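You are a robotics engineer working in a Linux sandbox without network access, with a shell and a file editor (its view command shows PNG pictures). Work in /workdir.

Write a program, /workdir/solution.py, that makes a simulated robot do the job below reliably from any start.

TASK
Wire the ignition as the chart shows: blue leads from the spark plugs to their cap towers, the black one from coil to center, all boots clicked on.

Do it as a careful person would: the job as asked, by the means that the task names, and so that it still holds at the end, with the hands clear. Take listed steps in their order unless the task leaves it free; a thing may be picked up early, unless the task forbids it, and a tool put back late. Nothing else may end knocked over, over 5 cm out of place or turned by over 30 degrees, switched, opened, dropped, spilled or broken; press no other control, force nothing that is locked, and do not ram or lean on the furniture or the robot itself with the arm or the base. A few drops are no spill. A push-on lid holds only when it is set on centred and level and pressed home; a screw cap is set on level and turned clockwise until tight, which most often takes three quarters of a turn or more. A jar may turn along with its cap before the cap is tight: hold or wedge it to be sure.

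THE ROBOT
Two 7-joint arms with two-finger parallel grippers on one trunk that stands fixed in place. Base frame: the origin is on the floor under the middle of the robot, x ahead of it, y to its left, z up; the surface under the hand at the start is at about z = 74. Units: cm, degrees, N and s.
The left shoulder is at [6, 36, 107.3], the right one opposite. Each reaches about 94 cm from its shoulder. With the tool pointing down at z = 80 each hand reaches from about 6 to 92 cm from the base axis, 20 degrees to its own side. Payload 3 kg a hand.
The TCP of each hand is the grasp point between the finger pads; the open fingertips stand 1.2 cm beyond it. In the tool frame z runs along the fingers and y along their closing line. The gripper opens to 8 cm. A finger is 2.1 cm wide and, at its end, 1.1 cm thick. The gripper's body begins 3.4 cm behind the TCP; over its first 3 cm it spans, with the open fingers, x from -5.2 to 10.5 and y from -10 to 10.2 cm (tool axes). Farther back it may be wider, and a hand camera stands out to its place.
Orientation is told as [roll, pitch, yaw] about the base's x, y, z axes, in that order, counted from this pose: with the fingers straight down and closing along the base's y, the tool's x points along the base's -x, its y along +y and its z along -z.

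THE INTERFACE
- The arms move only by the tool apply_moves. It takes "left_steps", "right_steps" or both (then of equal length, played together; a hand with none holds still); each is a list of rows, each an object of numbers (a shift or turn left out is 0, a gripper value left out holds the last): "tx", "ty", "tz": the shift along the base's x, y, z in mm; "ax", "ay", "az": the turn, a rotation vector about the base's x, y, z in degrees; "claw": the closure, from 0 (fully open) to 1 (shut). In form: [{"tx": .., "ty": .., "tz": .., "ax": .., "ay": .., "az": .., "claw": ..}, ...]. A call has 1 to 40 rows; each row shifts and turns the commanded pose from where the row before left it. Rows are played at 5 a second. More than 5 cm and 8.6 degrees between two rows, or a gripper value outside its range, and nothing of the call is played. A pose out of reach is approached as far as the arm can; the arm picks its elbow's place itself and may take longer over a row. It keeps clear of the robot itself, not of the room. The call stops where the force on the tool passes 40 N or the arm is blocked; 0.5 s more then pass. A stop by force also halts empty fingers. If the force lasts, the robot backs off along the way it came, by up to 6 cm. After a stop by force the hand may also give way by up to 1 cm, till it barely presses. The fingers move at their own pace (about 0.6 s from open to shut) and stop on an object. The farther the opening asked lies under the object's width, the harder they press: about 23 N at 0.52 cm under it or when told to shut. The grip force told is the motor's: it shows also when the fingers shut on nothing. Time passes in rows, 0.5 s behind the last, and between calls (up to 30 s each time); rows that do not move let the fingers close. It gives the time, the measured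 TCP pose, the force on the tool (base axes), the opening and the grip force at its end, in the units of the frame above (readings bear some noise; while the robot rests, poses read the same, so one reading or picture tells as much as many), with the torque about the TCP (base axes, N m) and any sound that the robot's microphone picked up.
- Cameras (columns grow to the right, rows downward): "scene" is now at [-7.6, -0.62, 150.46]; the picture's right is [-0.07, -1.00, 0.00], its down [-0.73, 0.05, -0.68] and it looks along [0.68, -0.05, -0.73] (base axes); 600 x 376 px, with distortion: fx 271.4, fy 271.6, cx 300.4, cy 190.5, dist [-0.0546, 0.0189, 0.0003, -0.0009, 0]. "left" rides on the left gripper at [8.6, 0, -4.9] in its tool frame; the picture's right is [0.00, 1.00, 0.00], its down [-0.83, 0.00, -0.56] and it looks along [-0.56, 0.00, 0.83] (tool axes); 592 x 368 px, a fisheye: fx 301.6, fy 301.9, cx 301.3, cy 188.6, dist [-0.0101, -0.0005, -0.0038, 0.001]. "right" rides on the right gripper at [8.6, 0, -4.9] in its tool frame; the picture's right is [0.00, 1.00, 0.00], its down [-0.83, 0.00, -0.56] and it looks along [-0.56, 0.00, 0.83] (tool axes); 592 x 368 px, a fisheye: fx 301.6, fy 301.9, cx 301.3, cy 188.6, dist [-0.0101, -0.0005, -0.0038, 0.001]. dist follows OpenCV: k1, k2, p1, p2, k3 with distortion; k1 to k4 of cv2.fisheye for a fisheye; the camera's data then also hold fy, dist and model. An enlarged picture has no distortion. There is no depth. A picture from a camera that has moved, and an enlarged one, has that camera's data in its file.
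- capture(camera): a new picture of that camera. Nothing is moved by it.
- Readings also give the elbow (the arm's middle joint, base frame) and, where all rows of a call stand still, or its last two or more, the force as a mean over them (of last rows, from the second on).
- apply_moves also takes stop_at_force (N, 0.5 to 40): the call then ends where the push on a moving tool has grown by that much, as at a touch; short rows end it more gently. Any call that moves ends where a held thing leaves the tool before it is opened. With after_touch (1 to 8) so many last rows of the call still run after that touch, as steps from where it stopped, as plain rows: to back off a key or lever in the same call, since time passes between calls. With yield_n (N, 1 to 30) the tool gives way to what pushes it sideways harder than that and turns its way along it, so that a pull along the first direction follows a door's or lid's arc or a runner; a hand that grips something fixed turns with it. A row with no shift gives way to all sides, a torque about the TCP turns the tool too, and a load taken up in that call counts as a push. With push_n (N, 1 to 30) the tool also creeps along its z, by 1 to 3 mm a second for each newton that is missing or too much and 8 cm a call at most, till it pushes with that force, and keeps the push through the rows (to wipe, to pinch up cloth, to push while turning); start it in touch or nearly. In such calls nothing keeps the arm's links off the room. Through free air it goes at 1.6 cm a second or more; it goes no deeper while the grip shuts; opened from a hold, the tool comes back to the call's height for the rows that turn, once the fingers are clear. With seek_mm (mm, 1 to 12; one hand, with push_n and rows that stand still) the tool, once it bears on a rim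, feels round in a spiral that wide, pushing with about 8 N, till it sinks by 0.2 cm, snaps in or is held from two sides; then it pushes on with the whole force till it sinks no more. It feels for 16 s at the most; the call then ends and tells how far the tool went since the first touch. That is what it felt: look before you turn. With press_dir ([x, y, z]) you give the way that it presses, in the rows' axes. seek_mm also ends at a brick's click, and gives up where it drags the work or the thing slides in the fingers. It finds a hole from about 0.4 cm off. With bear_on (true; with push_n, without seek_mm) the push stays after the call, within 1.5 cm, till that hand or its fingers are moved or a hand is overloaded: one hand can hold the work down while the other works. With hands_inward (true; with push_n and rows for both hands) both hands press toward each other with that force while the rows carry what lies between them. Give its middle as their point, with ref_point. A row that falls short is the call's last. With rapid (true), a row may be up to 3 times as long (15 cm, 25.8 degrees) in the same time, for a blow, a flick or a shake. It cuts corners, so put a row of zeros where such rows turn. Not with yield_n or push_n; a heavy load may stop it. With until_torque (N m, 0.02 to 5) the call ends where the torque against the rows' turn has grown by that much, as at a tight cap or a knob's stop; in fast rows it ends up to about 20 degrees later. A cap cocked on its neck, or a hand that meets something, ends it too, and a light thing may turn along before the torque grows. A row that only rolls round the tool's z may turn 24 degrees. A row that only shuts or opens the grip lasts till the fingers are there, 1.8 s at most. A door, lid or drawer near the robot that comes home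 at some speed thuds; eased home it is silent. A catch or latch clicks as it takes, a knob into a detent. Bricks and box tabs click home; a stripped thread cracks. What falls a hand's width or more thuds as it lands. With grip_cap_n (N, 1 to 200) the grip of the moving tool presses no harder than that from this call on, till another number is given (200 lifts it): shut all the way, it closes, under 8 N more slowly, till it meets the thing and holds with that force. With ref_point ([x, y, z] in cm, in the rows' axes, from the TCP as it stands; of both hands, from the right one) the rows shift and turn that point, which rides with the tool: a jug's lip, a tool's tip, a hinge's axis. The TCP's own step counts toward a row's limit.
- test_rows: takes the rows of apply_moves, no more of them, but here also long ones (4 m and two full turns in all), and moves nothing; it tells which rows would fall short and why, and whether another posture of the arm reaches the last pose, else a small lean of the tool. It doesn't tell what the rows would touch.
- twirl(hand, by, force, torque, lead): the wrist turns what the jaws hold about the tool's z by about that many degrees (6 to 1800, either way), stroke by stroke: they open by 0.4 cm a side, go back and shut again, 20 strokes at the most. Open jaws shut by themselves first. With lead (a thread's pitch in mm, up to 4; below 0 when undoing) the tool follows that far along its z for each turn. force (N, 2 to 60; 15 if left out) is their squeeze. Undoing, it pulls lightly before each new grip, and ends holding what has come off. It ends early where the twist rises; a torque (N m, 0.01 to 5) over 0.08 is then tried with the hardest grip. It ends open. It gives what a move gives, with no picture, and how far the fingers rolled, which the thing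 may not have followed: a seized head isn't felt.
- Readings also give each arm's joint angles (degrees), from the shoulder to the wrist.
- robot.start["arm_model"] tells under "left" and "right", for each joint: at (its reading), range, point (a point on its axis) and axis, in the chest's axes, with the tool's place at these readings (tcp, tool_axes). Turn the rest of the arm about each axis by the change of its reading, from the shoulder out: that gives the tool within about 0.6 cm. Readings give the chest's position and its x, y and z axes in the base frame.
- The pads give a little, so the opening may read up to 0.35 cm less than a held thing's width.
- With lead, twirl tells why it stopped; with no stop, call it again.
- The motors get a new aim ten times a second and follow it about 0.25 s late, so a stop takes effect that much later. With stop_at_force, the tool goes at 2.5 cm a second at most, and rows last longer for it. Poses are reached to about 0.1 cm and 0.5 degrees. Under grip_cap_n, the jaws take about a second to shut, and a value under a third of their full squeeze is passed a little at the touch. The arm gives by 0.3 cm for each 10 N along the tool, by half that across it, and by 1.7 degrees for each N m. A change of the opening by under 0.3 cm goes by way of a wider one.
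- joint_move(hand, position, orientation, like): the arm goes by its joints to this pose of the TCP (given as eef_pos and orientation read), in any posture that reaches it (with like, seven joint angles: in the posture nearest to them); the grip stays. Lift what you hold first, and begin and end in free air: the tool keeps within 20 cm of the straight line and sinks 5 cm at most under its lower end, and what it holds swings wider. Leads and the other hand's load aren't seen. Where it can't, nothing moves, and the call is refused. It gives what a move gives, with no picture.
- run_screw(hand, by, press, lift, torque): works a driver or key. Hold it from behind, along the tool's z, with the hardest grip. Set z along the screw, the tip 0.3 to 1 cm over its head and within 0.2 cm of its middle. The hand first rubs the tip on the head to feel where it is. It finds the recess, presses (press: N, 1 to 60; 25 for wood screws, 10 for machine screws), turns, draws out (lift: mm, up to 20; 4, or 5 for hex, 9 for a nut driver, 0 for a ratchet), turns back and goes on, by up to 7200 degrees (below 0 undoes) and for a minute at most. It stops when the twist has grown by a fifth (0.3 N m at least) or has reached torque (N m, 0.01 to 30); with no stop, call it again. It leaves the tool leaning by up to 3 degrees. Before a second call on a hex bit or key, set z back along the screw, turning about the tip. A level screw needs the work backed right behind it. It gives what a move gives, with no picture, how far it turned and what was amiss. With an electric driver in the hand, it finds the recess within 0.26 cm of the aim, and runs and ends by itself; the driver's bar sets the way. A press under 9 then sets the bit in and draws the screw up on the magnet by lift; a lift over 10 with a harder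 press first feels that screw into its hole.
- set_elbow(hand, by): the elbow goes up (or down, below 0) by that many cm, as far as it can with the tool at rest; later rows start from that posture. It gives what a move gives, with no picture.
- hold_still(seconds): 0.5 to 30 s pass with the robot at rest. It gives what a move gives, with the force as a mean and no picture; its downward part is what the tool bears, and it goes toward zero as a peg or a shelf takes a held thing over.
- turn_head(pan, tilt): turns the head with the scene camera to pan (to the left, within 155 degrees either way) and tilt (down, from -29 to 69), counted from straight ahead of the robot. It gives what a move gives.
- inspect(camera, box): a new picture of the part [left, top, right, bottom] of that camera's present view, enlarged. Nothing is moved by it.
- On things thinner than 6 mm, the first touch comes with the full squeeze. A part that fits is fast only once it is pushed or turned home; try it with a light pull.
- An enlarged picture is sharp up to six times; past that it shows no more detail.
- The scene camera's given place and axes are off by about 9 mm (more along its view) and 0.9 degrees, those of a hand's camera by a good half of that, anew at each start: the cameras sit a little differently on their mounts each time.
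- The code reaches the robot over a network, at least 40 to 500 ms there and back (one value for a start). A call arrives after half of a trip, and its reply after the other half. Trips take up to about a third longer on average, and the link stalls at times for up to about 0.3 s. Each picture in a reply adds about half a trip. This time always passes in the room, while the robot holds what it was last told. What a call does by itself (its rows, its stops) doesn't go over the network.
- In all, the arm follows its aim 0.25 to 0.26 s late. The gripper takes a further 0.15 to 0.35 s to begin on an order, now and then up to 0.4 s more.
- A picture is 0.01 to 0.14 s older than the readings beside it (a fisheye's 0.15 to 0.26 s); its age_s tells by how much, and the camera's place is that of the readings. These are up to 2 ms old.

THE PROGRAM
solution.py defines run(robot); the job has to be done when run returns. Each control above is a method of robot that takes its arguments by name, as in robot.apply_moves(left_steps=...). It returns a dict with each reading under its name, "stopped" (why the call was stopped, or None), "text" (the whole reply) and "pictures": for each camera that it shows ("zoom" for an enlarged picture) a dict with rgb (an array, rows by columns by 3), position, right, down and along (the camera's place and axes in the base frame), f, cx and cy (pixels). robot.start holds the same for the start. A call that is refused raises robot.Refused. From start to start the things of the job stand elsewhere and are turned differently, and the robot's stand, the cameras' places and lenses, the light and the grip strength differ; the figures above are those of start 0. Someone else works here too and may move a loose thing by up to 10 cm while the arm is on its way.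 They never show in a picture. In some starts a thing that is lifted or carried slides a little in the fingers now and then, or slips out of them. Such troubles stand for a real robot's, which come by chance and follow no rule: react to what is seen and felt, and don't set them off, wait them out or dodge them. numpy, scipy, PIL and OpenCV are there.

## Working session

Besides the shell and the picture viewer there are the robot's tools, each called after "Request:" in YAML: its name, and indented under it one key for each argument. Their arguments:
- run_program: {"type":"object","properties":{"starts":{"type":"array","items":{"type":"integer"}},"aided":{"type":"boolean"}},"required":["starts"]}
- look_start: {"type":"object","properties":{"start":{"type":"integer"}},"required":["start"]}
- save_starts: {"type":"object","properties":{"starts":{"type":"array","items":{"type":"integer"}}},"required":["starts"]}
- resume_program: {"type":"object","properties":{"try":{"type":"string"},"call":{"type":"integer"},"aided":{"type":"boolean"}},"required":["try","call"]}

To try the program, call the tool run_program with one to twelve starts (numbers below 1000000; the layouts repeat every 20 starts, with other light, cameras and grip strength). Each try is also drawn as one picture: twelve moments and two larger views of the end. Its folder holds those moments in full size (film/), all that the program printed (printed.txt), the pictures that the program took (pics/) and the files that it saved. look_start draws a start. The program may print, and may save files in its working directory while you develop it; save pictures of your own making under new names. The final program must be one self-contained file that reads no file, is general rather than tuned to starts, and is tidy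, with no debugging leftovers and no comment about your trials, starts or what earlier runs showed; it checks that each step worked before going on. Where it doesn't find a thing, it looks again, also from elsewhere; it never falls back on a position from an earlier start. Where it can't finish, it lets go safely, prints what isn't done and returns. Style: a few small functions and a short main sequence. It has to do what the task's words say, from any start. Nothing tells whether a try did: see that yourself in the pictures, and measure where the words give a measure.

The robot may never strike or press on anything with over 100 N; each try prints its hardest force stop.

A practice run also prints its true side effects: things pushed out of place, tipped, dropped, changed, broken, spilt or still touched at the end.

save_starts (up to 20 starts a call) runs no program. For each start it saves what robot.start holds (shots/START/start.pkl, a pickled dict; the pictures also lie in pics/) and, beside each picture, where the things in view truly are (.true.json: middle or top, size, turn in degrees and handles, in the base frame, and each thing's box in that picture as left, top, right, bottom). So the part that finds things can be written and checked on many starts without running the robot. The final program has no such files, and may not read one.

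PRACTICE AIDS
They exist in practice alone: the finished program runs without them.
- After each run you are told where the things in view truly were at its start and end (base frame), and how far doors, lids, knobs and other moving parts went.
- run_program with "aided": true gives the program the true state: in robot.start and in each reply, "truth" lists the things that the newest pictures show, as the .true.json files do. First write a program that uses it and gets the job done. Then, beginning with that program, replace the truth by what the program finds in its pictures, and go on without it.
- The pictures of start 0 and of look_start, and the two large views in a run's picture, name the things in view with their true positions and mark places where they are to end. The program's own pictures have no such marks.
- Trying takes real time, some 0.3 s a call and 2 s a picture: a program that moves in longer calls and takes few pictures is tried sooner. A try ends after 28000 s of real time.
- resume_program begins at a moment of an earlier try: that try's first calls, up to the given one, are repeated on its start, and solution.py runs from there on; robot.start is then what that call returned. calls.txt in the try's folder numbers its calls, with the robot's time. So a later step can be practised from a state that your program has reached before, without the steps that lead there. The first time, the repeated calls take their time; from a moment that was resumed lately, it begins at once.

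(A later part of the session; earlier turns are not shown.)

```bash
cd /workdir && cat main.py
```

```text
"""Wires the ignition as its chart shows.

One hand lifts a lead by a boot, the other catches the boot that hangs below, and each clicks its boot on.
Lengths are in cm, angles in degrees. A boot's frame lies in its elbow: the cable leaves along x, the mouth faces -z.
"""
from collections import namedtuple
from contextlib import suppress
from itertools import islice

import cv2
import numpy as np
from scipy.ndimage import map_coordinates
from scipy.optimize import least_squares, linear_sum_assignment, minimize
from scipy.spatial.transform import Rotation as Rot

X, Y, Z = np.eye(3)
TABLE = 74
WORK_AREA = np.array([62, 0, TABLE])
SIDE = {'left': 1, 'right': -1}
HAND = {1: 'left', -1: 'right'}
LENGTH = {'blue': 35, 'black': 30}
OPEN, WIDE, AJAR, SHUT = 0, .3, .66, 1
MID_YAW = -55
GOOD_FIT = .4

End = namedtuple('End', 'hand seat')
Lead = namedtuple('Lead', 'name colour first second waiting route')


class Trouble(Exception):
    """A step that did not work."""


# Geometry

def turn(yaw=0, pitch=0, roll=0):
    return Rot.from_euler('xyz', [roll, pitch, yaw], degrees=True)


def bearing(vector):
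    return np.degrees(np.arctan2(vector[1], vector[0]))


class Pose:
    def __init__(self, at=0 * X, turned=turn()):
        self.at, self.turned = np.array(at, float), turned

    def __mul__(self, other):
        if isinstance(other, Pose):
            return Pose(self * other.at, self.turned * other.turned)
        return self.at + self.turned.apply(other)

    def __add__(self, shift):
        return Pose(self.at + shift, self.turned)

    def inv(self):
        return Pose(-self.turned.inv().apply(self.at), self.turned.inv())

    def yaw(self):
        return bearing(self.turned.apply(X))

    def raised(self, height):
        return self + max(height - self.at[2], 0) * Z

    def gap(self, other):
        return np.linalg.norm(self.at - other.at), np.degrees((self.turned.inv() * other.turned).magnitude())


def wrist(hand, turned):
    """A turn as a yaw, counted round the way that this hand's wrist goes, and a lean."""
    lowest = MID_YAW * SIDE[hand] - 180
    yaw = (2 * bearing(turned.as_quat()[[3, 2]]) - lowest) % 360 + lowest
    return np.r_[yaw, (turn(-yaw) * turned).as_rotvec(degrees=True)]


def within_reach(hand, pose):
    """The pose, drawn back from the other arm's side and towards the shoulder as far as a hand that points down needs it."""
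    pose += SIDE[hand] * max(-14 - SIDE[hand] * pose.at[1], 0) * Y
    out = (pose.at - [6, 36 * SIDE[hand], 0]) * [1, 1, 0]
    radius = 7 + np.sqrt(72 ** 2 - (pose.at[2] - 86) ** 2)
    return pose + out * min(radius / np.linalg.norm(out) - 1, 0)


def row_count(hand, start, end, step):
    yaw, *lean = wrist(hand, start.turned) - wrist(hand, end.turned)
    return 1 + int(max(start.gap(end)[0] / step, (abs(yaw) + np.linalg.norm(lean)) / 8.4))


def rows(hand, start, end, count):
    angles = np.linspace(wrist(hand, start.turned), wrist(hand, end.turned), count + 1)
    turns = [turn(a[0]) * Rot.from_rotvec(a[1:], degrees=True) for a in angles]
    steps = [np.r_[10 * (end.at - start.at) / count, (b * a.inv()).as_rotvec(degrees=True)] for a, b in zip(turns, turns[1:])]
    return [dict(zip(('tx', 'ty', 'tz', 'ax', 'ay', 'az'), step.tolist())) for step in steps]


# The shapes of the parts, as convex pieces with a shade. The board's frame lies amid the tips of the cap's towers.

def lathe(*profile):
    """Points on a body of revolution, from (height, radius) pairs."""
    a = np.linspace(0, 2 * np.pi, 32, endpoint=False)
    return np.vstack([np.c_[r * np.cos(a), r * np.sin(a), h + 0 * a] for h, r in profile])


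def placed(parts):
    return [(cloud + offset, shade) for shape, offset in parts for cloud, shade in shape]


BOOT = [(lathe((-2.6, .98), (-2.24, .98)), 220),
        (lathe((-2.24, .89), (.27, .89), (.5, .82), (.7, .63), (.83, .35), (.87, .08)), 220),
        (lathe((0, .7), (.8, .7), (2.3, .5), (2.4, .38))[:, ::-1], 220)]
STUD = [(lathe((-2, .5), (-.85, .5), (-.73, .42)), 20), (lathe((-.73, .3), (-.27, .315), (0, .22)), 220)]
PLUG = [(lathe((-2.15, .75), (-1.9, .75)), 220)] + STUD
TOWER = [(lathe((-2.9, .89), (-2.1, .89), (-2, .82)), 220)] + STUD
RING = [turn(150 - 60 * i).apply(5 * X) for i in range(6)]
ROW = [np.array([-14, 11.5 - 4.6 * i, -5.1]) for i in range(6)]
CENTRE, COIL, MID_ROW = 1.9 * Z, np.array([1, -14.5, .7]), np.mean(ROW, 0)
TIPS = [(TOWER, p) for p in RING + [CENTRE]] + [(PLUG, p) for p in ROW] + [(TOWER, COIL)]
PARTS = [([(lathe((-6.5, 6.5), (-4, 6.5)), 20)] + placed(TIPS[:7]), 0 * X),
         (placed((PLUG, p - MID_ROW) for p in ROW), MID_ROW),
         ([(lathe((-12.6, 2.5), (-4.4, 2.5)), 20)] + TOWER, COIL)]
BOARD = placed(PARTS)
SEATED = .85 * Z
GRASP = Pose(-.5 * Z, turn(0, -7))
ON_TOP = 1.9  # the TCP's height over a boot's elbow when the shut fingertips rest on it


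# Seeing

def edges(image):
    """Edge directions, doubled so that it does not matter which side is the brighter."""
    down, right = np.gradient(cv2.GaussianBlur(np.log(np.float32(image) + 25), (0, 0), 1), axis=(0, 1))
    slope = np.atleast_3d(right + 1j * down)
    size = np.linalg.norm(slope, axis=2)
    field = (slope ** 2).sum(2) / (size + 1e-4) / (size + .05)
    return np.float32(np.dstack([field.real, field.imag]))


def axes_of(picture):
    return np.array([picture[k] for k in ('right', 'down', 'along')])


class View:
    """An enlarged picture. The mount is the camera's error in place and turn, in the camera's own frame."""

    def __init__(self, picture, camera, frame, mount):
        self.picture, self.camera, self.frame, self.rgb = picture, camera, frame, picture['rgb']
        self.f, self.centre = picture['f'], np.array([picture['cx'], picture['cy']])
        self.edges = edges(self.rgb)
        self.correct(mount)

    def correct(self, mount):
        self.axes = Rot.from_rotvec(mount[3:] @ self.frame, degrees=True).apply(axes_of(self.picture))
        self.eye = self.picture['position'] + mount[:3] @ self.frame

    def project(self, points):
        seen = (points - self.eye) @ self.axes.T
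        return seen[..., :2] / np.maximum(seen[..., 2:], .1) * self.f + self.centre

    def ray(self, pixel):
        ray = np.r_[(pixel - self.centre) / self.f, 1] @ self.axes
        return ray / np.linalg.norm(ray)

    def scale(self, point):
        return self.f / np.linalg.norm(point - self.eye)

    def shows(self, point):
        return (abs(self.project(point) / self.rgb.shape[1::-1] - .5) < .45).all()

    def mask(self, colour, blur=.1):
        r, g, b = np.float32(cv2.GaussianBlur(self.rgb, (0, 0), .8)).transpose(2, 0, 1) + 3
        chosen = {'blue': (b > 1.5 * r) & (b > 1.2 * g),
                  'orange': (r > 1.9 * b) & (r < 2 * g) & (r > 1.3 * g),
                  'black': np.maximum(r, b) < .55 * np.median(g)}[colour]
        return cv2.GaussianBlur(np.float32(chosen), (0, 0), blur, borderType=cv2.BORDER_CONSTANT)

    def share(self, colour, point):
        """How much of the picture round that point has the colour."""
        return cv2.getRectSubPix(self.mask(colour, .4 * self.scale(point)), (1, 1), self.project(point)).item()

    def blobs(self, colour, size, height):
        """Places at that height where the colour is thick for its size, the nearest to the robot first."""
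        thick = np.uint8(self.mask(colour, size * self.scale(WORK_AREA)) > .72)
        rays = [self.ray(pixel) for pixel in cv2.connectedComponentsWithStats(thick)[3][1:]]
        return sorted((self.eye + ray * (height - self.eye[2]) / ray[2] for ray in rays if ray[2] < 0), key=lambda p: p[0])

    def cables(self, colour, middle):
        """Poses on the table round that point, turned either way along a cable that lies straight and on its own."""
        grid = middle + np.mgrid[-20:20:.25, -24:24:.25, 1:2].reshape(3, -1).T
        points = grid[map_coordinates(self.mask(colour), self.project(grid).T[::-1], order=0) > .5]
        for point in points[::8]:
            near = points[np.linalg.norm(points - point, axis=1) < 4]
            (across, along), axes = np.linalg.eigh(np.cov(near[:, :2].T, bias=True))
            if across < .2 and along > 4:
                yield from (Pose(near.mean(0) + .4 * Z, turn(bearing(way * axes[:, 1]))) for way in (1, -1))

    def match(self, shape, pose, reach):
        """Slides the shape's outline over the picture: the best score, and the pose so shifted."""
        pieces = [self.project(pose * cloud) for cloud, _ in shape]
        corner = np.floor(np.vstack(pieces).min(0)) - 5
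        size = np.int32(np.vstack(pieces).max(0) - corner + 6)
        if size.max() > 900:
            return 0, pose
        drawn = np.zeros(4 * size[::-1], np.uint8)
        for pixels, (_, shade) in zip(pieces, shape):
            cv2.fillConvexPoly(drawn, cv2.convexHull(np.int32((pixels - corner) * 4 + 2)), shade)
        pattern, pad = edges(cv2.resize(drawn, size, interpolation=cv2.INTER_AREA)), int(reach * self.scale(pose.at)) + 2
        window = cv2.warpAffine(self.edges, np.c_[np.eye(2), pad - corner], size + 2 * pad)
        scores = cv2.matchTemplate(window, pattern, cv2.TM_CCORR) / np.linalg.norm(pattern, axis=2).sum()
        _, best, _, (u, v) = cv2.minMaxLoc(scores[1:-1, 1:-1])
        fine = [(a - c) / (2 * min(a - 2 * b + c, -1e-9)) for a, b, c in (scores[v + 1, u:u + 3], scores[v:v + 3, u + 1])]
        pixel = self.project(pose.at) + [u, v] + np.clip(fine, -1, 1) + 1 - pad
        return best, Pose(self.eye + self.ray(pixel) * np.linalg.norm(pose.at - self.eye), pose.turned)

    def search(self, shape, guesses, reach):
        return sorted((self.match(shape, guess, reach) for guess in guesses), key=lambda m: -m[0])

    def refine(self, boot, stiffness):
        """Varies a boot's distance and, against the stiffness, its turn till its outline fits best."""
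        def trial(x):
            turned = boot.turned * Rot.from_rotvec(10 * x[1:], degrees=True)
            return self.match(BOOT, Pose(boot.at + .04 * x[0] * (boot.at - self.eye), turned), .5)

        return trial(minimize(lambda x: stiffness * x[1:] @ x[1:] - trial(x)[0], np.zeros(4), method='Nelder-Mead',
                              options=dict(initial_simplex=np.eye(5, 4) - .2, xatol=.05, maxfev=150)).x)

    def boot(self, guesses, reach, colour=None, stiffness=.002):
        """The pose of the boot that lies near one of the guesses, or None."""
        likely = (b for _, b in self.search(BOOT, guesses, reach) if not colour or self.share(colour, b * -Z) > .5)
        score, boot = max((self.refine(b, stiffness) for b in islice(likely, 3)), key=lambda m: m[0], default=(0, None))
        return boot if score > GOOD_FIT else None


class Pair(View):
    """A view backed by one from the side, which shows how far off a thing is and how it leans."""

    def __init__(self, front, side):
        vars(self).update(vars(front), side=side)

    def match(self, shape, pose, reach):
        aside, pose = self.side.match(shape, super().match(shape, pose, reach)[1], 5)
        score, pose = super().match(shape, pose, 1)
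        return (score + aside) / 1.8, pose


def spot_board(view):
    guesses = [Pose(cap + 4.2 * Z, turn(yaw)) for cap in view.blobs('orange', 2, TABLE + 9)[:3] for yaw in range(-30, 31, 2)]
    return next((board for score, board in view.search(BOARD, guesses, 4) if score > .1), None)


def adjust(views, board, mounts, parts, reach):
    """Finds the parts in all views, then solves for the board's pose and the cameras' mounts together."""
    seen = [(view, offset, *view.match(shape, board * Pose(offset), reach))
            for view in views for shape, offset in parts if view.shows(board * offset)]
    seen = [(view, offset, view.project(found.at), score / view.scale(found.at)) for view, offset, score, found in seen]

    def misfit(x):
        mounts.update(zip(mounts, x[4:].reshape(-1, 6)))
        for view in views:
            view.correct(mounts[view.camera])
        return np.concatenate([(view.project(x[:3] + turn(x[3]).apply(offset)) - pixel) * weight / (.04 * reach)
                               for view, offset, pixel, weight in seen] + [x[4:] / 1.5])

    x = least_squares(misfit, np.concatenate([board.at, [board.yaw()], *mounts.values()]), loss='cauchy').x
    return Pose(x[:3], turn(x[3])), np.median(abs(misfit(x)))


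def read_chart(view, board):
    """The plugs (0 is the left one) of the cap's towers, clockwise from tower 1, by matching the discs' digits."""
    discs = []
    for outline in cv2.findContours(np.uint8(view.mask('blue') > .5), cv2.RETR_EXTERNAL, cv2.CHAIN_APPROX_NONE)[0]:
        centre, radius = cv2.minEnclosingCircle(outline)
        if radius > 1.1 * view.scale(board * (20 * X)) and cv2.contourArea(cv2.convexHull(outline)) > 2.2 * radius ** 2:
            digit = cv2.resize(cv2.getRectSubPix(view.rgb[..., 0], (int(1.4 * radius),) * 2, centre), (28, 28))
            ray = view.ray(np.array(centre))
            discs.append((-ray[1:] / ray[0], digit))
    if len(discs) != 12:
        return None
    discs.sort(key=lambda disc: disc[0][1])
    middle = np.mean([place for place, _ in discs[:6]], 0)
    ring, row = sorted(discs[:6], key=lambda d: bearing(d[0] - middle)), sorted(discs[6:], key=lambda d: d[0][0])
    alike = np.array([[cv2.matchTemplate(a, b[3:-3, 4:-4], cv2.TM_CCOEFF_NORMED).max() for _, b in row] for _, a in ring])
    towers, plugs = linear_sum_assignment(-alike)
    return np.roll(plugs, -plugs.argmin()) if alike[towers, plugs].min() > .6 else None


# The robot

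class Cell:
    """The robot and what it knows: the board, the cameras' mounts, each hand's grip on a boot, a half fitted lead."""

    def __init__(self, robot):
        self.robot, self.now = robot, robot.start
        self.mounts = {camera: np.zeros(6) for camera in ('scene', *SIDE)}
        self.board, self.grips, self.half_fitted = None, {}, False

    def pose(self, hand):
        return Pose(self.now[hand + '_eef_pos'], turn(*self.now[hand + '_orientation'][::-1]))

    def boot(self, hand):
        return self.pose(hand) * self.grips[hand].inv()

    def upright(self, hand):
        return turn(wrist(hand, self.pose(hand).turned)[0])

    def skew(self, hand):
        """The roll, pitch and yaw of the boot in the fingers."""
        return self.grips[hand].turned.inv().as_euler('xyz', degrees=True)

    def holding(self, hand, boot):
        """The hand's pose for that pose of its boot, which keeps the roll that it has in the fingers."""
        return boot * Pose(turned=turn(roll=self.skew(hand)[0])) * self.grips[hand]

    def flaw(self, hand):
        """Over 1 where the grip is no good for pushing the boot on."""
        shift, angle = self.grips[hand].gap(GRASP)
        return max(shift / 1.4, angle / 25, abs(self.now[hand + '_grip_width'] - 1.8) / .35)

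    def heard(self, sound):
        return any(line.startswith('heard') and sound in line for line in self.now['text'].splitlines())

    def do(self, control, **arguments):
        try:
< truncated lines 323-436 >
... do not agree')
    cell.board = board
    return views


def terminal(board, side, tip, yaw):
    return End(HAND[side], board * Pose(tip + SEATED, turn(yaw)))


def blue_lead(board, plug, tower, yaw):
    """Its second boot waits beside the cap, then goes high over the plug and round the outside of the towers."""
    side, tip = np.sign(yaw), ROW[plug]
    leaving = np.clip(bearing((20 * Y if side > 0 else -9.5 * Y) - tip), -28, 28)
    outward = np.array([8, 10 * side - tip[1], 0])
    waiting, *route = [board * Pose(tip + shift, turn(135 * side)) for shift in
                       ([19, -19 * side, 15.6], [7, -3 * side, 24.5], outward + np.sqrt(25.5 ** 2 - outward @ outward) * Z)]
    ends = terminal(board, side, tip, leaving), terminal(board, -side, RING[tower], yaw)
    return Lead(f'lead {plug + 1}', 'blue', *ends, waiting, route)


def plan(cell, views):
    """The leads in the order of fitting: far towers first, each cable round the side of the cap that its tower is on."""
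    board = cell.board
    plugs = cell.find('wiring chart', board * (20 * X), 20, lambda view: read_chart(view, board))
    marked = np.argmin([sum(view.share('orange', board * (.52 * tip - 3 * Z)) for view in views) for tip in RING])
    leads = [blue_lead(board, plugs[tower - marked], tower, yaw)
             for tower, yaw in ((2, 105), (3, -80), (1, 105), (4, -105), (0, 105), (5, -105))]
    return leads + [Lead('coil lead', 'black', terminal(board, 1, CENTRE, -110), terminal(board, -1, COIL, 180),
                         board * Pose([0, -25, 10.5], turn(110)), [board * Pose(COIL + [-3, 0, 15.6], turn(145))])]


def grab(cell, hand, boot, grip):
    """Shuts the hand on a boot. grip(boot) is the hand's pose for that."""
    cell.move({hand: [grip(boot) * Pose(2.8 * Z)]})
    cell.move({hand: [grip(boot)]}, 1, stop_at_force=10)
    cell.grips[hand] = boot.inv() * cell.pose(hand)
    cell.play({hand: [{'claw': SHUT}, {}]})


def seize(cell, hand, boot, grip):
    """Closes in on a boot, looks at it once more and grabs it."""
    cell.move({hand: [grip(boot) * Pose(4 * Z)]})
    view = cell.look(hand, boot.at, 7)
    boot = view.boot([boot], 2) or view.boot([boot + share * (view.eye - boot.at) for share in (-.3, -.15, .15, .3, .4)], 3)
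    if boot is None:
        raise Trouble('the boot is not where it was')
    grab(cell, hand, boot, grip)


def by_barrel(boot):
    return boot * GRASP


def by_sleeve(boot):
    return Pose(boot * (2.2 * X), turn(boot.yaw())).raised(TABLE + 1.4)


def by_sleeve_reversed(boot):
    return by_sleeve(boot) * Pose(turned=turn(180))


def fits_in(cell, hand, pose):
    """Whether the hand can come down to that pose: upright, within its wrist's range, clear of the board and the chart."""
    yaw, *lean = wrist(hand, pose.turned)
    tops = np.vstack([cloud + 1.7 * Z for cloud, _ in BOARD] + [np.linspace([15, -30, 0], [15, 30, 0])])
    x, y, z = (pose.inv() * (cell.board * tops)).T
    in_the_way = (abs(x + 2.6) < 8.2) & (abs(y) < 10.3) & (z > 3)
    return np.linalg.norm(lean) < 25 and abs(yaw - MID_YAW * SIDE[hand]) < 150 and not in_the_way.any()


def beside_board(cell, point):
    x, y, _ = cell.board.inv() * point
    return -28 < x < 14 and abs(y) < 60 and (abs(y) > 20.5 or x < -21.5)


def times_in(noted, point):
    return sum(np.linalg.norm(point - other) < 2 for other in noted)


def choose_boot(cell, colour, noted):
    """Where to try next: first a boot that has just come to lie there, then the outermost, last one that was tried before."""
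    views = [cell.look('scene', cell.board * [-7, 32 * side, -13], 28) for side in HAND]
    places = [p for view in views for p in view.blobs(colour, .55, TABLE + 2) if beside_board(cell, p)]
    if not places:
        raise Trouble(f'no loose {colour} boot is to be seen')
    noted.extend(places * (not noted))
    middle = cell.board.at[1]
    place = min(places, key=lambda p: (times_in(noted, p), p[1] < middle, p[0] / 10 - abs(p[1] - middle)))
    noted.extend([place] * 2)
    return place


def pick(cell, colour, noted):
    """Takes a lead off the table by one boot."""
    place = choose_boot(cell, colour, noted)
    hand = HAND[np.sign(place[1] - cell.board.at[1])]
    cell.release(hand, AJAR)
    cell.move({hand: [Pose(place + [0, 0, 24]), Pose(place + [0, 0, 13])]})
    guesses = [Pose(place + (Z if abs(roll) < 90 else -Z), turn(yaw, 0, roll))
               for roll in range(-135, 136, 45) for yaw in range(0, 360, 15)]
    boot = cell.look(hand, place, 7).boot(guesses, 3, colour)
    if boot is None:
        raise Trouble(f'what lies there is no {colour} boot')
    grip = next((grip for grip in (by_barrel, by_sleeve, by_sleeve_reversed) if fits_in(cell, hand, grip(boot))), None)
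    if grip is None:
        raise Trouble('there is no room to take that boot')
    cell.move({hand: [grip(boot).raised(TABLE + 15)]})
    seize(cell, hand, boot, grip)
    cell.draw_up(hand)


def aside(cell, hand, ahead, height):
    """A pose over the open table, beyond the parked leads."""
    return Pose([ahead, cell.board.at[1] + 42 * SIDE[hand], TABLE + height])


def pick_cable(cell, colour, noted):
    """Takes a lead by its cable, near the place that was tried last. Returns the hand that holds it."""
    options, last = [], noted[-1] if noted else WORK_AREA
    for hand, side in SIDE.items():
        middle = aside(cell, hand, 62, 0) * (-6 * side * Y)
        cell.move({hand: [aside(cell, hand, 52, 31)]})
        options += [(hand, pose) for pose in cell.look(hand, middle, 26).cables(colour, middle)
                    if beside_board(cell, pose.at) and fits_in(cell, hand, pose)]
        cell.park(hand)
    if not options:
        raise Trouble(f'no {colour} cable lies in the open')
    hand, pose = min(options, key=lambda o: (times_in(noted, o[1].at), np.linalg.norm(o[1].at - last), abs(o[1].yaw())))
    noted.append(pose.at)
    cell.release(hand, WIDE)
    cell.move({hand: [pose + 24 * Z, pose + 6 * Z]})
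    cell.move({hand: [pose]}, 1, stop_at_force=10)
    cell.play({hand: [{'claw': SHUT}, {}]})
    if not .2 < cell.now[hand + '_grip_width'] < 1.5:
        raise Trouble('the hand missed the cable')
    cell.draw_up(hand)
    over_pegs = [Pose([cell.board.at[0] + 6, pose.at[1], TABLE + height], pose.turned) for height in (20, 37)]
    cell.move({hand: [within_reach(hand, pose) for pose in over_pegs]}, 1, stop_at_force=15)
    return hand


def lay_out(cell, colour, noted):
    """Lays a lead down on the open table, where its boots are easy to get at."""
    if len(cell.grips) == 2:
        hang(cell, colour)
    hand, = cell.grips or [pick_cable(cell, colour, noted)]
    high = within_reach(hand, Pose(cell.pose(hand).at, cell.upright(hand)).raised(TABLE + 48))
    cell.move({hand: [high, aside(cell, hand, 58, 37), aside(cell, hand, 79, 5)]}, 1, stop_at_force=15)
    cell.park(hand)


def unplug(cell, lead):
    """Takes hold of the fitted boot of a lead whose other end did not go on."""
    hand, seat = lead.first
    if cell.grips:
        cell.lift()
        cell.carry({lead.second.hand: [lead.waiting]})
    cell.release(hand, AJAR)
    cell.move({hand: [by_barrel(seat).raised(TABLE + 25)]})
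    seize(cell, hand, seat, by_barrel)
    cell.half_fitted = False
    cell.move({hand: [cell.pose(hand) + 3 * Z]}, 1)


def spread(cell, aside, height):
    """Holds the lead between both hands, its boots facing each other."""
    cell.move({hand: [Pose([60, cell.board.at[1] + aside + 13 * side, height], turn(-90 * side - cell.skew(hand)[2])) * GRASP]
               for hand, side in SIDE.items()}, 2.5)


def hang(cell, colour):
    """Lifts the lead till it hangs from one hand, its free boot's top towards the other. Returns that boot's likely pose."""
    if len(cell.grips) == 2:
        cell.lift()
        spread(cell, 0, TABLE + 51)
        cell.release(max(SIDE, key=cell.flaw), OPEN)
        cell.park_empty()
    hand, = cell.grips
    side, boot, top = SIDE[hand], cell.boot(hand), TABLE + LENGTH[colour]
    near, middle = boot * (5 * X), boot * (17 * X)
    middle[:2] += np.clip([64, cell.board.at[1] + 36 * side] - middle[:2], [-8, -8], [14, 8])
    lift = [within_reach(hand, Pose([*place[:2], height], cell.upright(hand)))
            for place, height in ((near, TABLE + 20), (middle, top + 3), (middle, top + 11)) if height > boot.at[2] + 2]
    yaw = cell.skew(hand)[0] - 90 * side
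    held = within_reach(hand, Pose([58, cell.board.at[1] + 29 * side, top + 25], turn(yaw)) * Pose(-6 * X))
    cell.move({hand: lift + [cell.holding(hand, held)]}, 2.5)
    return Pose(held * [11.7, 0, 7 - LENGTH[colour]], turn(90 * side, -94))


def untwist(cell, hand, colour, expected):
    """Moves the hanging lead till the top of its free boot faces the empty hand. Returns that boot's pose."""
    holder, = cell.grips
    guesses = [expected * Pose(nearer * Z, turn(roll=roll)) for nearer in (-5, 0, 4) for roll in range(-120, 121, 20)]
    for leeway in (5, 7, 10, 15):
        front, side = (cell.look(camera, expected.at, 12) for camera in (hand, 'scene'))
        boot = Pair(front, side).boot(guesses, 9, colour) or front.boot(guesses, 9, colour)
        if boot is None:
            raise Trouble('the free boot is not to be seen')
        twist = (expected.turned.inv() * boot.turned).as_rotvec(degrees=True)[0]
        if abs(twist) < 15 and boot.gap(expected)[0] < leeway:
            return boot
        cell.move({holder: [within_reach(holder, Pose(expected.at, turn(-twist)) * Pose(-boot.at) * cell.pose(holder))]}, 1)
    raise Trouble('the free boot hangs twisted')


def catch(cell, colour):
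    """Hangs the lead, takes its free boot with the other hand and brings both boots upright."""
    expected = hang(cell, colour)
    side, = (SIDE[holder] for holder in cell.grips)
    hand = HAND[-side]
    cell.release(hand, WIDE)
    cell.move({hand: [Pose([62, cell.board.at[1] - 7 * side, 108], turn(110 * side)), by_barrel(expected) * Pose(10 * Z)]})
    boot = untwist(cell, hand, colour, expected)
    cell.move({hand: [by_barrel(boot) * Pose(5 * Z)]})
    grab(cell, hand, boot, by_barrel)
    spread(cell, 10 * side, TABLE + 28.6)
    for hand in sorted(SIDE, key=cell.flaw, reverse=True):
        check_grip(cell, hand)


def check_grip(cell, hand):
    """Looks whether the boot has slid in the fingers, and allows for that."""
    boot = cell.boot(hand)
    view = cell.look(hand, boot.at, 5)
    seen = view.boot([boot], 2, stiffness=.04) or view.boot([boot * Pose(turned=turn(0, a)) for a in range(-60, 61, 10)], 2)
    if seen and max(np.divide(seen.gap(boot), (.3, 8))) > 1:
        cell.grips[hand] = seen.inv() * cell.pose(hand)
    if cell.flaw(hand) > 1:
        raise Trouble(f'the {hand} hand needs a better grip')


def click_on(cell, end):
    """Pushes the held boot on till it clicks: feeling for the terminal if it bears on its rim, harder if it is nearly home."""
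    hand, seat = end
    for _ in range(3):
        cell.carry({hand: [seat + 4.75 * Z]})
        check_grip(cell, hand)
        cell.carry({hand: [seat + 2.25 * Z]}, 1.5)
        cell.play({hand: [{'tz': -4}] * 9}, stop_at_force=20)
        if not cell.heard('snap'):
            cell.play({hand: [{}] * 5}, push_n=20, seek_mm=8, press_dir=[0, 0, -1])
        if not cell.heard('snap') and cell.boot(hand).gap(seat)[0] < .8:
            cell.play({hand: [{'tz': -3}] * 8}, stop_at_force=35)
        if cell.heard('snap'):
            return cell.release(hand, AJAR)
        cell.move({hand: [cell.pose(hand) + 2 * Z]}, 1)
    raise Trouble('the boot does not click on')


def fit(cell, lead):
    """Clicks on the first boot while the other hand waits beside the cap, then the second."""
    (first, near), (second, far) = lead.first, lead.second
    cell.carry({first: [near.raised(TABLE + 25), near + 4.75 * Z], second: [lead.waiting + 3 * Z, lead.waiting]}, 3)
    click_on(cell, lead.first)
    cell.half_fitted = True
    cell.park(first)
    cell.carry({second: [within_reach(second, pose) for pose in lead.route + [far * Pose([3, 0, 10.75])]] + [far + 4.75 * Z]})
    click_on(cell, lead.second)
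    cell.half_fitted = False


def wire(cell, lead):
    """Fits one lead. After a slip or a miss it goes on from what the hands still hold; when stuck it lays the lead out."""
    noted, stuck = [], 0
    for _ in range(20):
        held = len(cell.grips)
        try:
            cell.park_empty()
            if cell.half_fitted:
                unplug(cell, lead)
            elif stuck == 3:
                lay_out(cell, lead.colour, noted)
            if not cell.grips:
                pick(cell, lead.colour, noted)
            catch(cell, lead.colour)
            return fit(cell, lead)
        except Trouble as trouble:
            print(f'{lead.name}: {trouble}')
            stuck = stuck % 3 + 1 if len(cell.grips) == held else 0
    if cell.grips and not cell.half_fitted:
        lay_out(cell, lead.colour, noted)
    raise Trouble(f'{lead.name} cannot be fitted')


def press_home(cell, hand, seat):
    """Presses on a boot with the shut fingertips, harder if it stands proud. Tells whether it is down on its seat."""
    over = Pose(seat.at + 3.5 * Z)
    cell.move({hand: [over.raised(TABLE + 25)]}, 2)
    for force in (20, 35):
        cell.move({hand: [over]}, 2)
        cell.play({hand: [{'tz': -2}] * 22}, stop_at_force=force)
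        proud = cell.pose(hand).at[2] - seat.at[2] - ON_TOP
        if proud < .15:
            break
    cell.move({hand: [over.raised(TABLE + 25)]}, 2)
    return abs(proud) < .3


def unseated(cell, leads, hand='right'):
    """Presses all boots home, since a tug at a cable can raise them. Returns the leads of those that stay off their seats."""
    cell.play({hand: [{'claw': SHUT}]})
    names = {lead.name for lead in leads for end in (lead.first, lead.second) if not press_home(cell, hand, end.seat)}
    cell.park(hand)
    return names


def unseen(cell, leads):
    """The leads of which a boot is not to be seen on its terminal from any side."""
    ends = [(lead, end) for lead in leads for end in (lead.first, lead.second)]
    for view in cell.views(cell.board * [-6.5, -2, -2], 16):
        ends = [(lead, end) for lead, end in ends if view.share(lead.colour, end.seat.at) < .5]
        if not ends:
            break
    return {lead.name for lead, _ in ends}


def run(robot):
    cell, undone = Cell(robot), ['all leads']
    try:
        cell.park_empty()
        leads = plan(cell, survey(cell))
        undone = [lead.name for lead in leads] + ['the last check']
        for lead in leads:
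            wire(cell, lead)
            undone.remove(lead.name)
        cell.park_empty()
        undone = sorted(unseated(cell, leads) | unseen(cell, leads))
    except Trouble as trouble:
        print('Stopped:', trouble)
        for hand in SIDE:
            with suppress(Trouble):
                cell.park(hand)
    print('Not done: ' + ', '.join(undone) if undone else 'All seven leads are clicked on.')
```

```bash
cd /workdir && sed -n 320,440p main.py
```

```text
    def do(self, control, **arguments):
        try:
            self.now = getattr(self.robot, control)(**arguments)
        except self.robot.Refused as refusal:
            raise Trouble(refusal)
        lost = [hand for hand in self.grips if self.now[hand + '_grip_width'] < .25]
        for hand in lost:
            del self.grips[hand]
        if self.half_fitted and self.heard('pop'):
            self.half_fitted = False
            raise Trouble('a boot came off its terminal')
        if lost:
            raise Trouble(f'the {lost[0]} hand lost its boot')

    def play(self, steps, **options):
        self.do('apply_moves', **{hand + '_steps': some for hand, some in steps.items()}, **options)

    def move(self, paths, step=3, **options):
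        """Takes one hand or both through lists of poses."""
        at, steps = {hand: self.pose(hand) for hand in paths}, {hand: [] for hand in paths}
        for poses in zip(*paths.values()):
            to = dict(zip(paths, poses))
            count = max(row_count(hand, at[hand], to[hand], step) for hand in paths)
            steps, at = {hand: steps[hand] + rows(hand, at[hand], to[hand], count) for hand in paths}, to
        for i in range(0, max(map(len, steps.values())), 40):
            self.play({hand: steps[hand][i:i + 40] for hand in paths}, **options)
            if self.now['stopped'] or 'out of reach' in self.now['text']:
                break
        if max(self.pose(hand).gap(at[hand])[0] for hand in paths) > (1 if self.now['stopped'] else 2.5):
            raise Trouble(self.now['stopped'] or 'a hand fell short of its aim')

    def carry(self, paths, step=2.5):
        """Takes the held boots through lists of poses."""
        self.move({hand: [self.holding(hand, boot) for boot in path] for hand, path in paths.items()}, step)

    def lift(self):
        self.move({hand: [self.pose(hand).raised(TABLE + 23)] for hand in self.grips}, 1.5)

    def draw_up(self, hand):
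        """Raises what the hand has just shut on a little, and lets go of it if it does not come along."""
        try:
            self.move({hand: [self.pose(hand) + 3 * Z]}, 1, stop_at_force=15)
        except Trouble:
            self.release(hand, AJAR)
            raise

    def release(self, hand, claw):
        self.grips.pop(hand, None)
        self.play({hand: [{'claw': claw}]})

    def park(self, hand):
        """Opens the hand, draws it back along its fingers and takes it home, to a posture that suits the next move."""
        now, home = self.pose(hand), Pose([52, 34 * SIDE[hand], 105])
        if now.gap(home)[0] > 1:
            self.release(hand, min(AJAR, max(1 - self.now[hand + '_grip_width'] / 8, 0)))
            clear = within_reach(hand, Pose(now * (15 * Z), self.upright(hand)).raised(100))
            self.move({hand: [now * Pose(6 * Z), clear] * int(now.at[2] < 110) + [home]}, 4)
            self.do('joint_move', hand=hand, position=home.at.tolist(), orientation=[0, 0, 0], like=[2, -12, 0, 135, 0, 56, 2])

    def park_empty(self):
        """Parks the empty hands. A hand that reaches over to the other side makes way first."""
        for hand in sorted(SIDE, key=lambda hand: SIDE[hand] * self.pose(hand).at[1]):
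            if hand in self.grips:
                self.move({hand: [within_reach(hand, self.pose(hand))]})
            else:
                self.park(hand)

    def look(self, camera, point, half):
        """A view of what lies within half of the point."""
        self.do('hold_still', seconds=.5)
        whole = self.robot.capture(camera=camera)['pictures'][camera]
        seen, size = axes_of(whole) @ (point - whole['position']), np.array(whole['rgb'].shape[1::-1])
        distance = np.linalg.norm(seen)
        depth = seen[2] if camera == 'scene' else distance * np.sinc(np.arccos(seen[2] / distance) / np.pi)
        pixel = np.clip(whole['f'] * seen[:2] / depth + [whole['cx'], whole['cy']], 0, size)
        box = np.clip(pixel + whole['f'] * np.arctan(half / distance) * np.array([[-1], [1]]), 0, size)
        zoom = self.robot.inspect(camera=camera, box=np.int32(box).ravel().tolist())['pictures']['zoom']
        return View(zoom, camera, axes_of(whole), self.mounts[camera])

    def views(self, point, half):
        """Views of a place, as many as are asked for: from the head, then from each hand."""
        yield self.look('scene', point, half)
        for hand, side in SIDE.items():
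            self.move({hand: [Pose([50, 16 * side, 108], turn(0, bearing([point[0] - 41, 113 - point[2]]) - 58))]})
            view = self.look(hand, point, half)
            self.park(hand)
            yield view

    def find(self, name, point, half, reader):
        for view in self.views(point, half):
            found = reader(view)
            if found is not None:
                return found
        raise Trouble(f'no {name} is to be seen')


# The job

def survey(cell):
    """Finds the board, then measures it and the cameras' mounts from close by. Returns the views taken."""
    board = cell.find('ignition board', WORK_AREA, 32, spot_board)
    middle = board * [-6.5, -2, -2]
    views = [cell.look('scene', middle, 16)]
    for hand, side in SIDE.items():
        for place, yaw, pitch in (([-7.5, -1, 14], 0, 0), ([-9.5, -1, 8], 0, -25),
                                  ([-5.5, -1 - 3 * side, 10], -60 * side, 0), ([-5.5, -1 + 3 * side, 10], 45 * side, 0)):
            cell.release(hand, OPEN)
            cell.move({hand: [board * Pose(place, turn(yaw, pitch))]})
            views.append(cell.look(hand, middle, 16))
            if len(views) == 2:
                board = spot_board(views[-1]) or board
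        cell.park(hand)
    for parts, reach in ((PARTS, 3), (PARTS, 1), (TIPS, .5), (TIPS, .25)):
        board, misfit = adjust(views, board, cell.mounts, parts, reach)
    if misfit > 2:
        raise Trouble('the views of the board do not agree')
    cell.board = board
    return views
```

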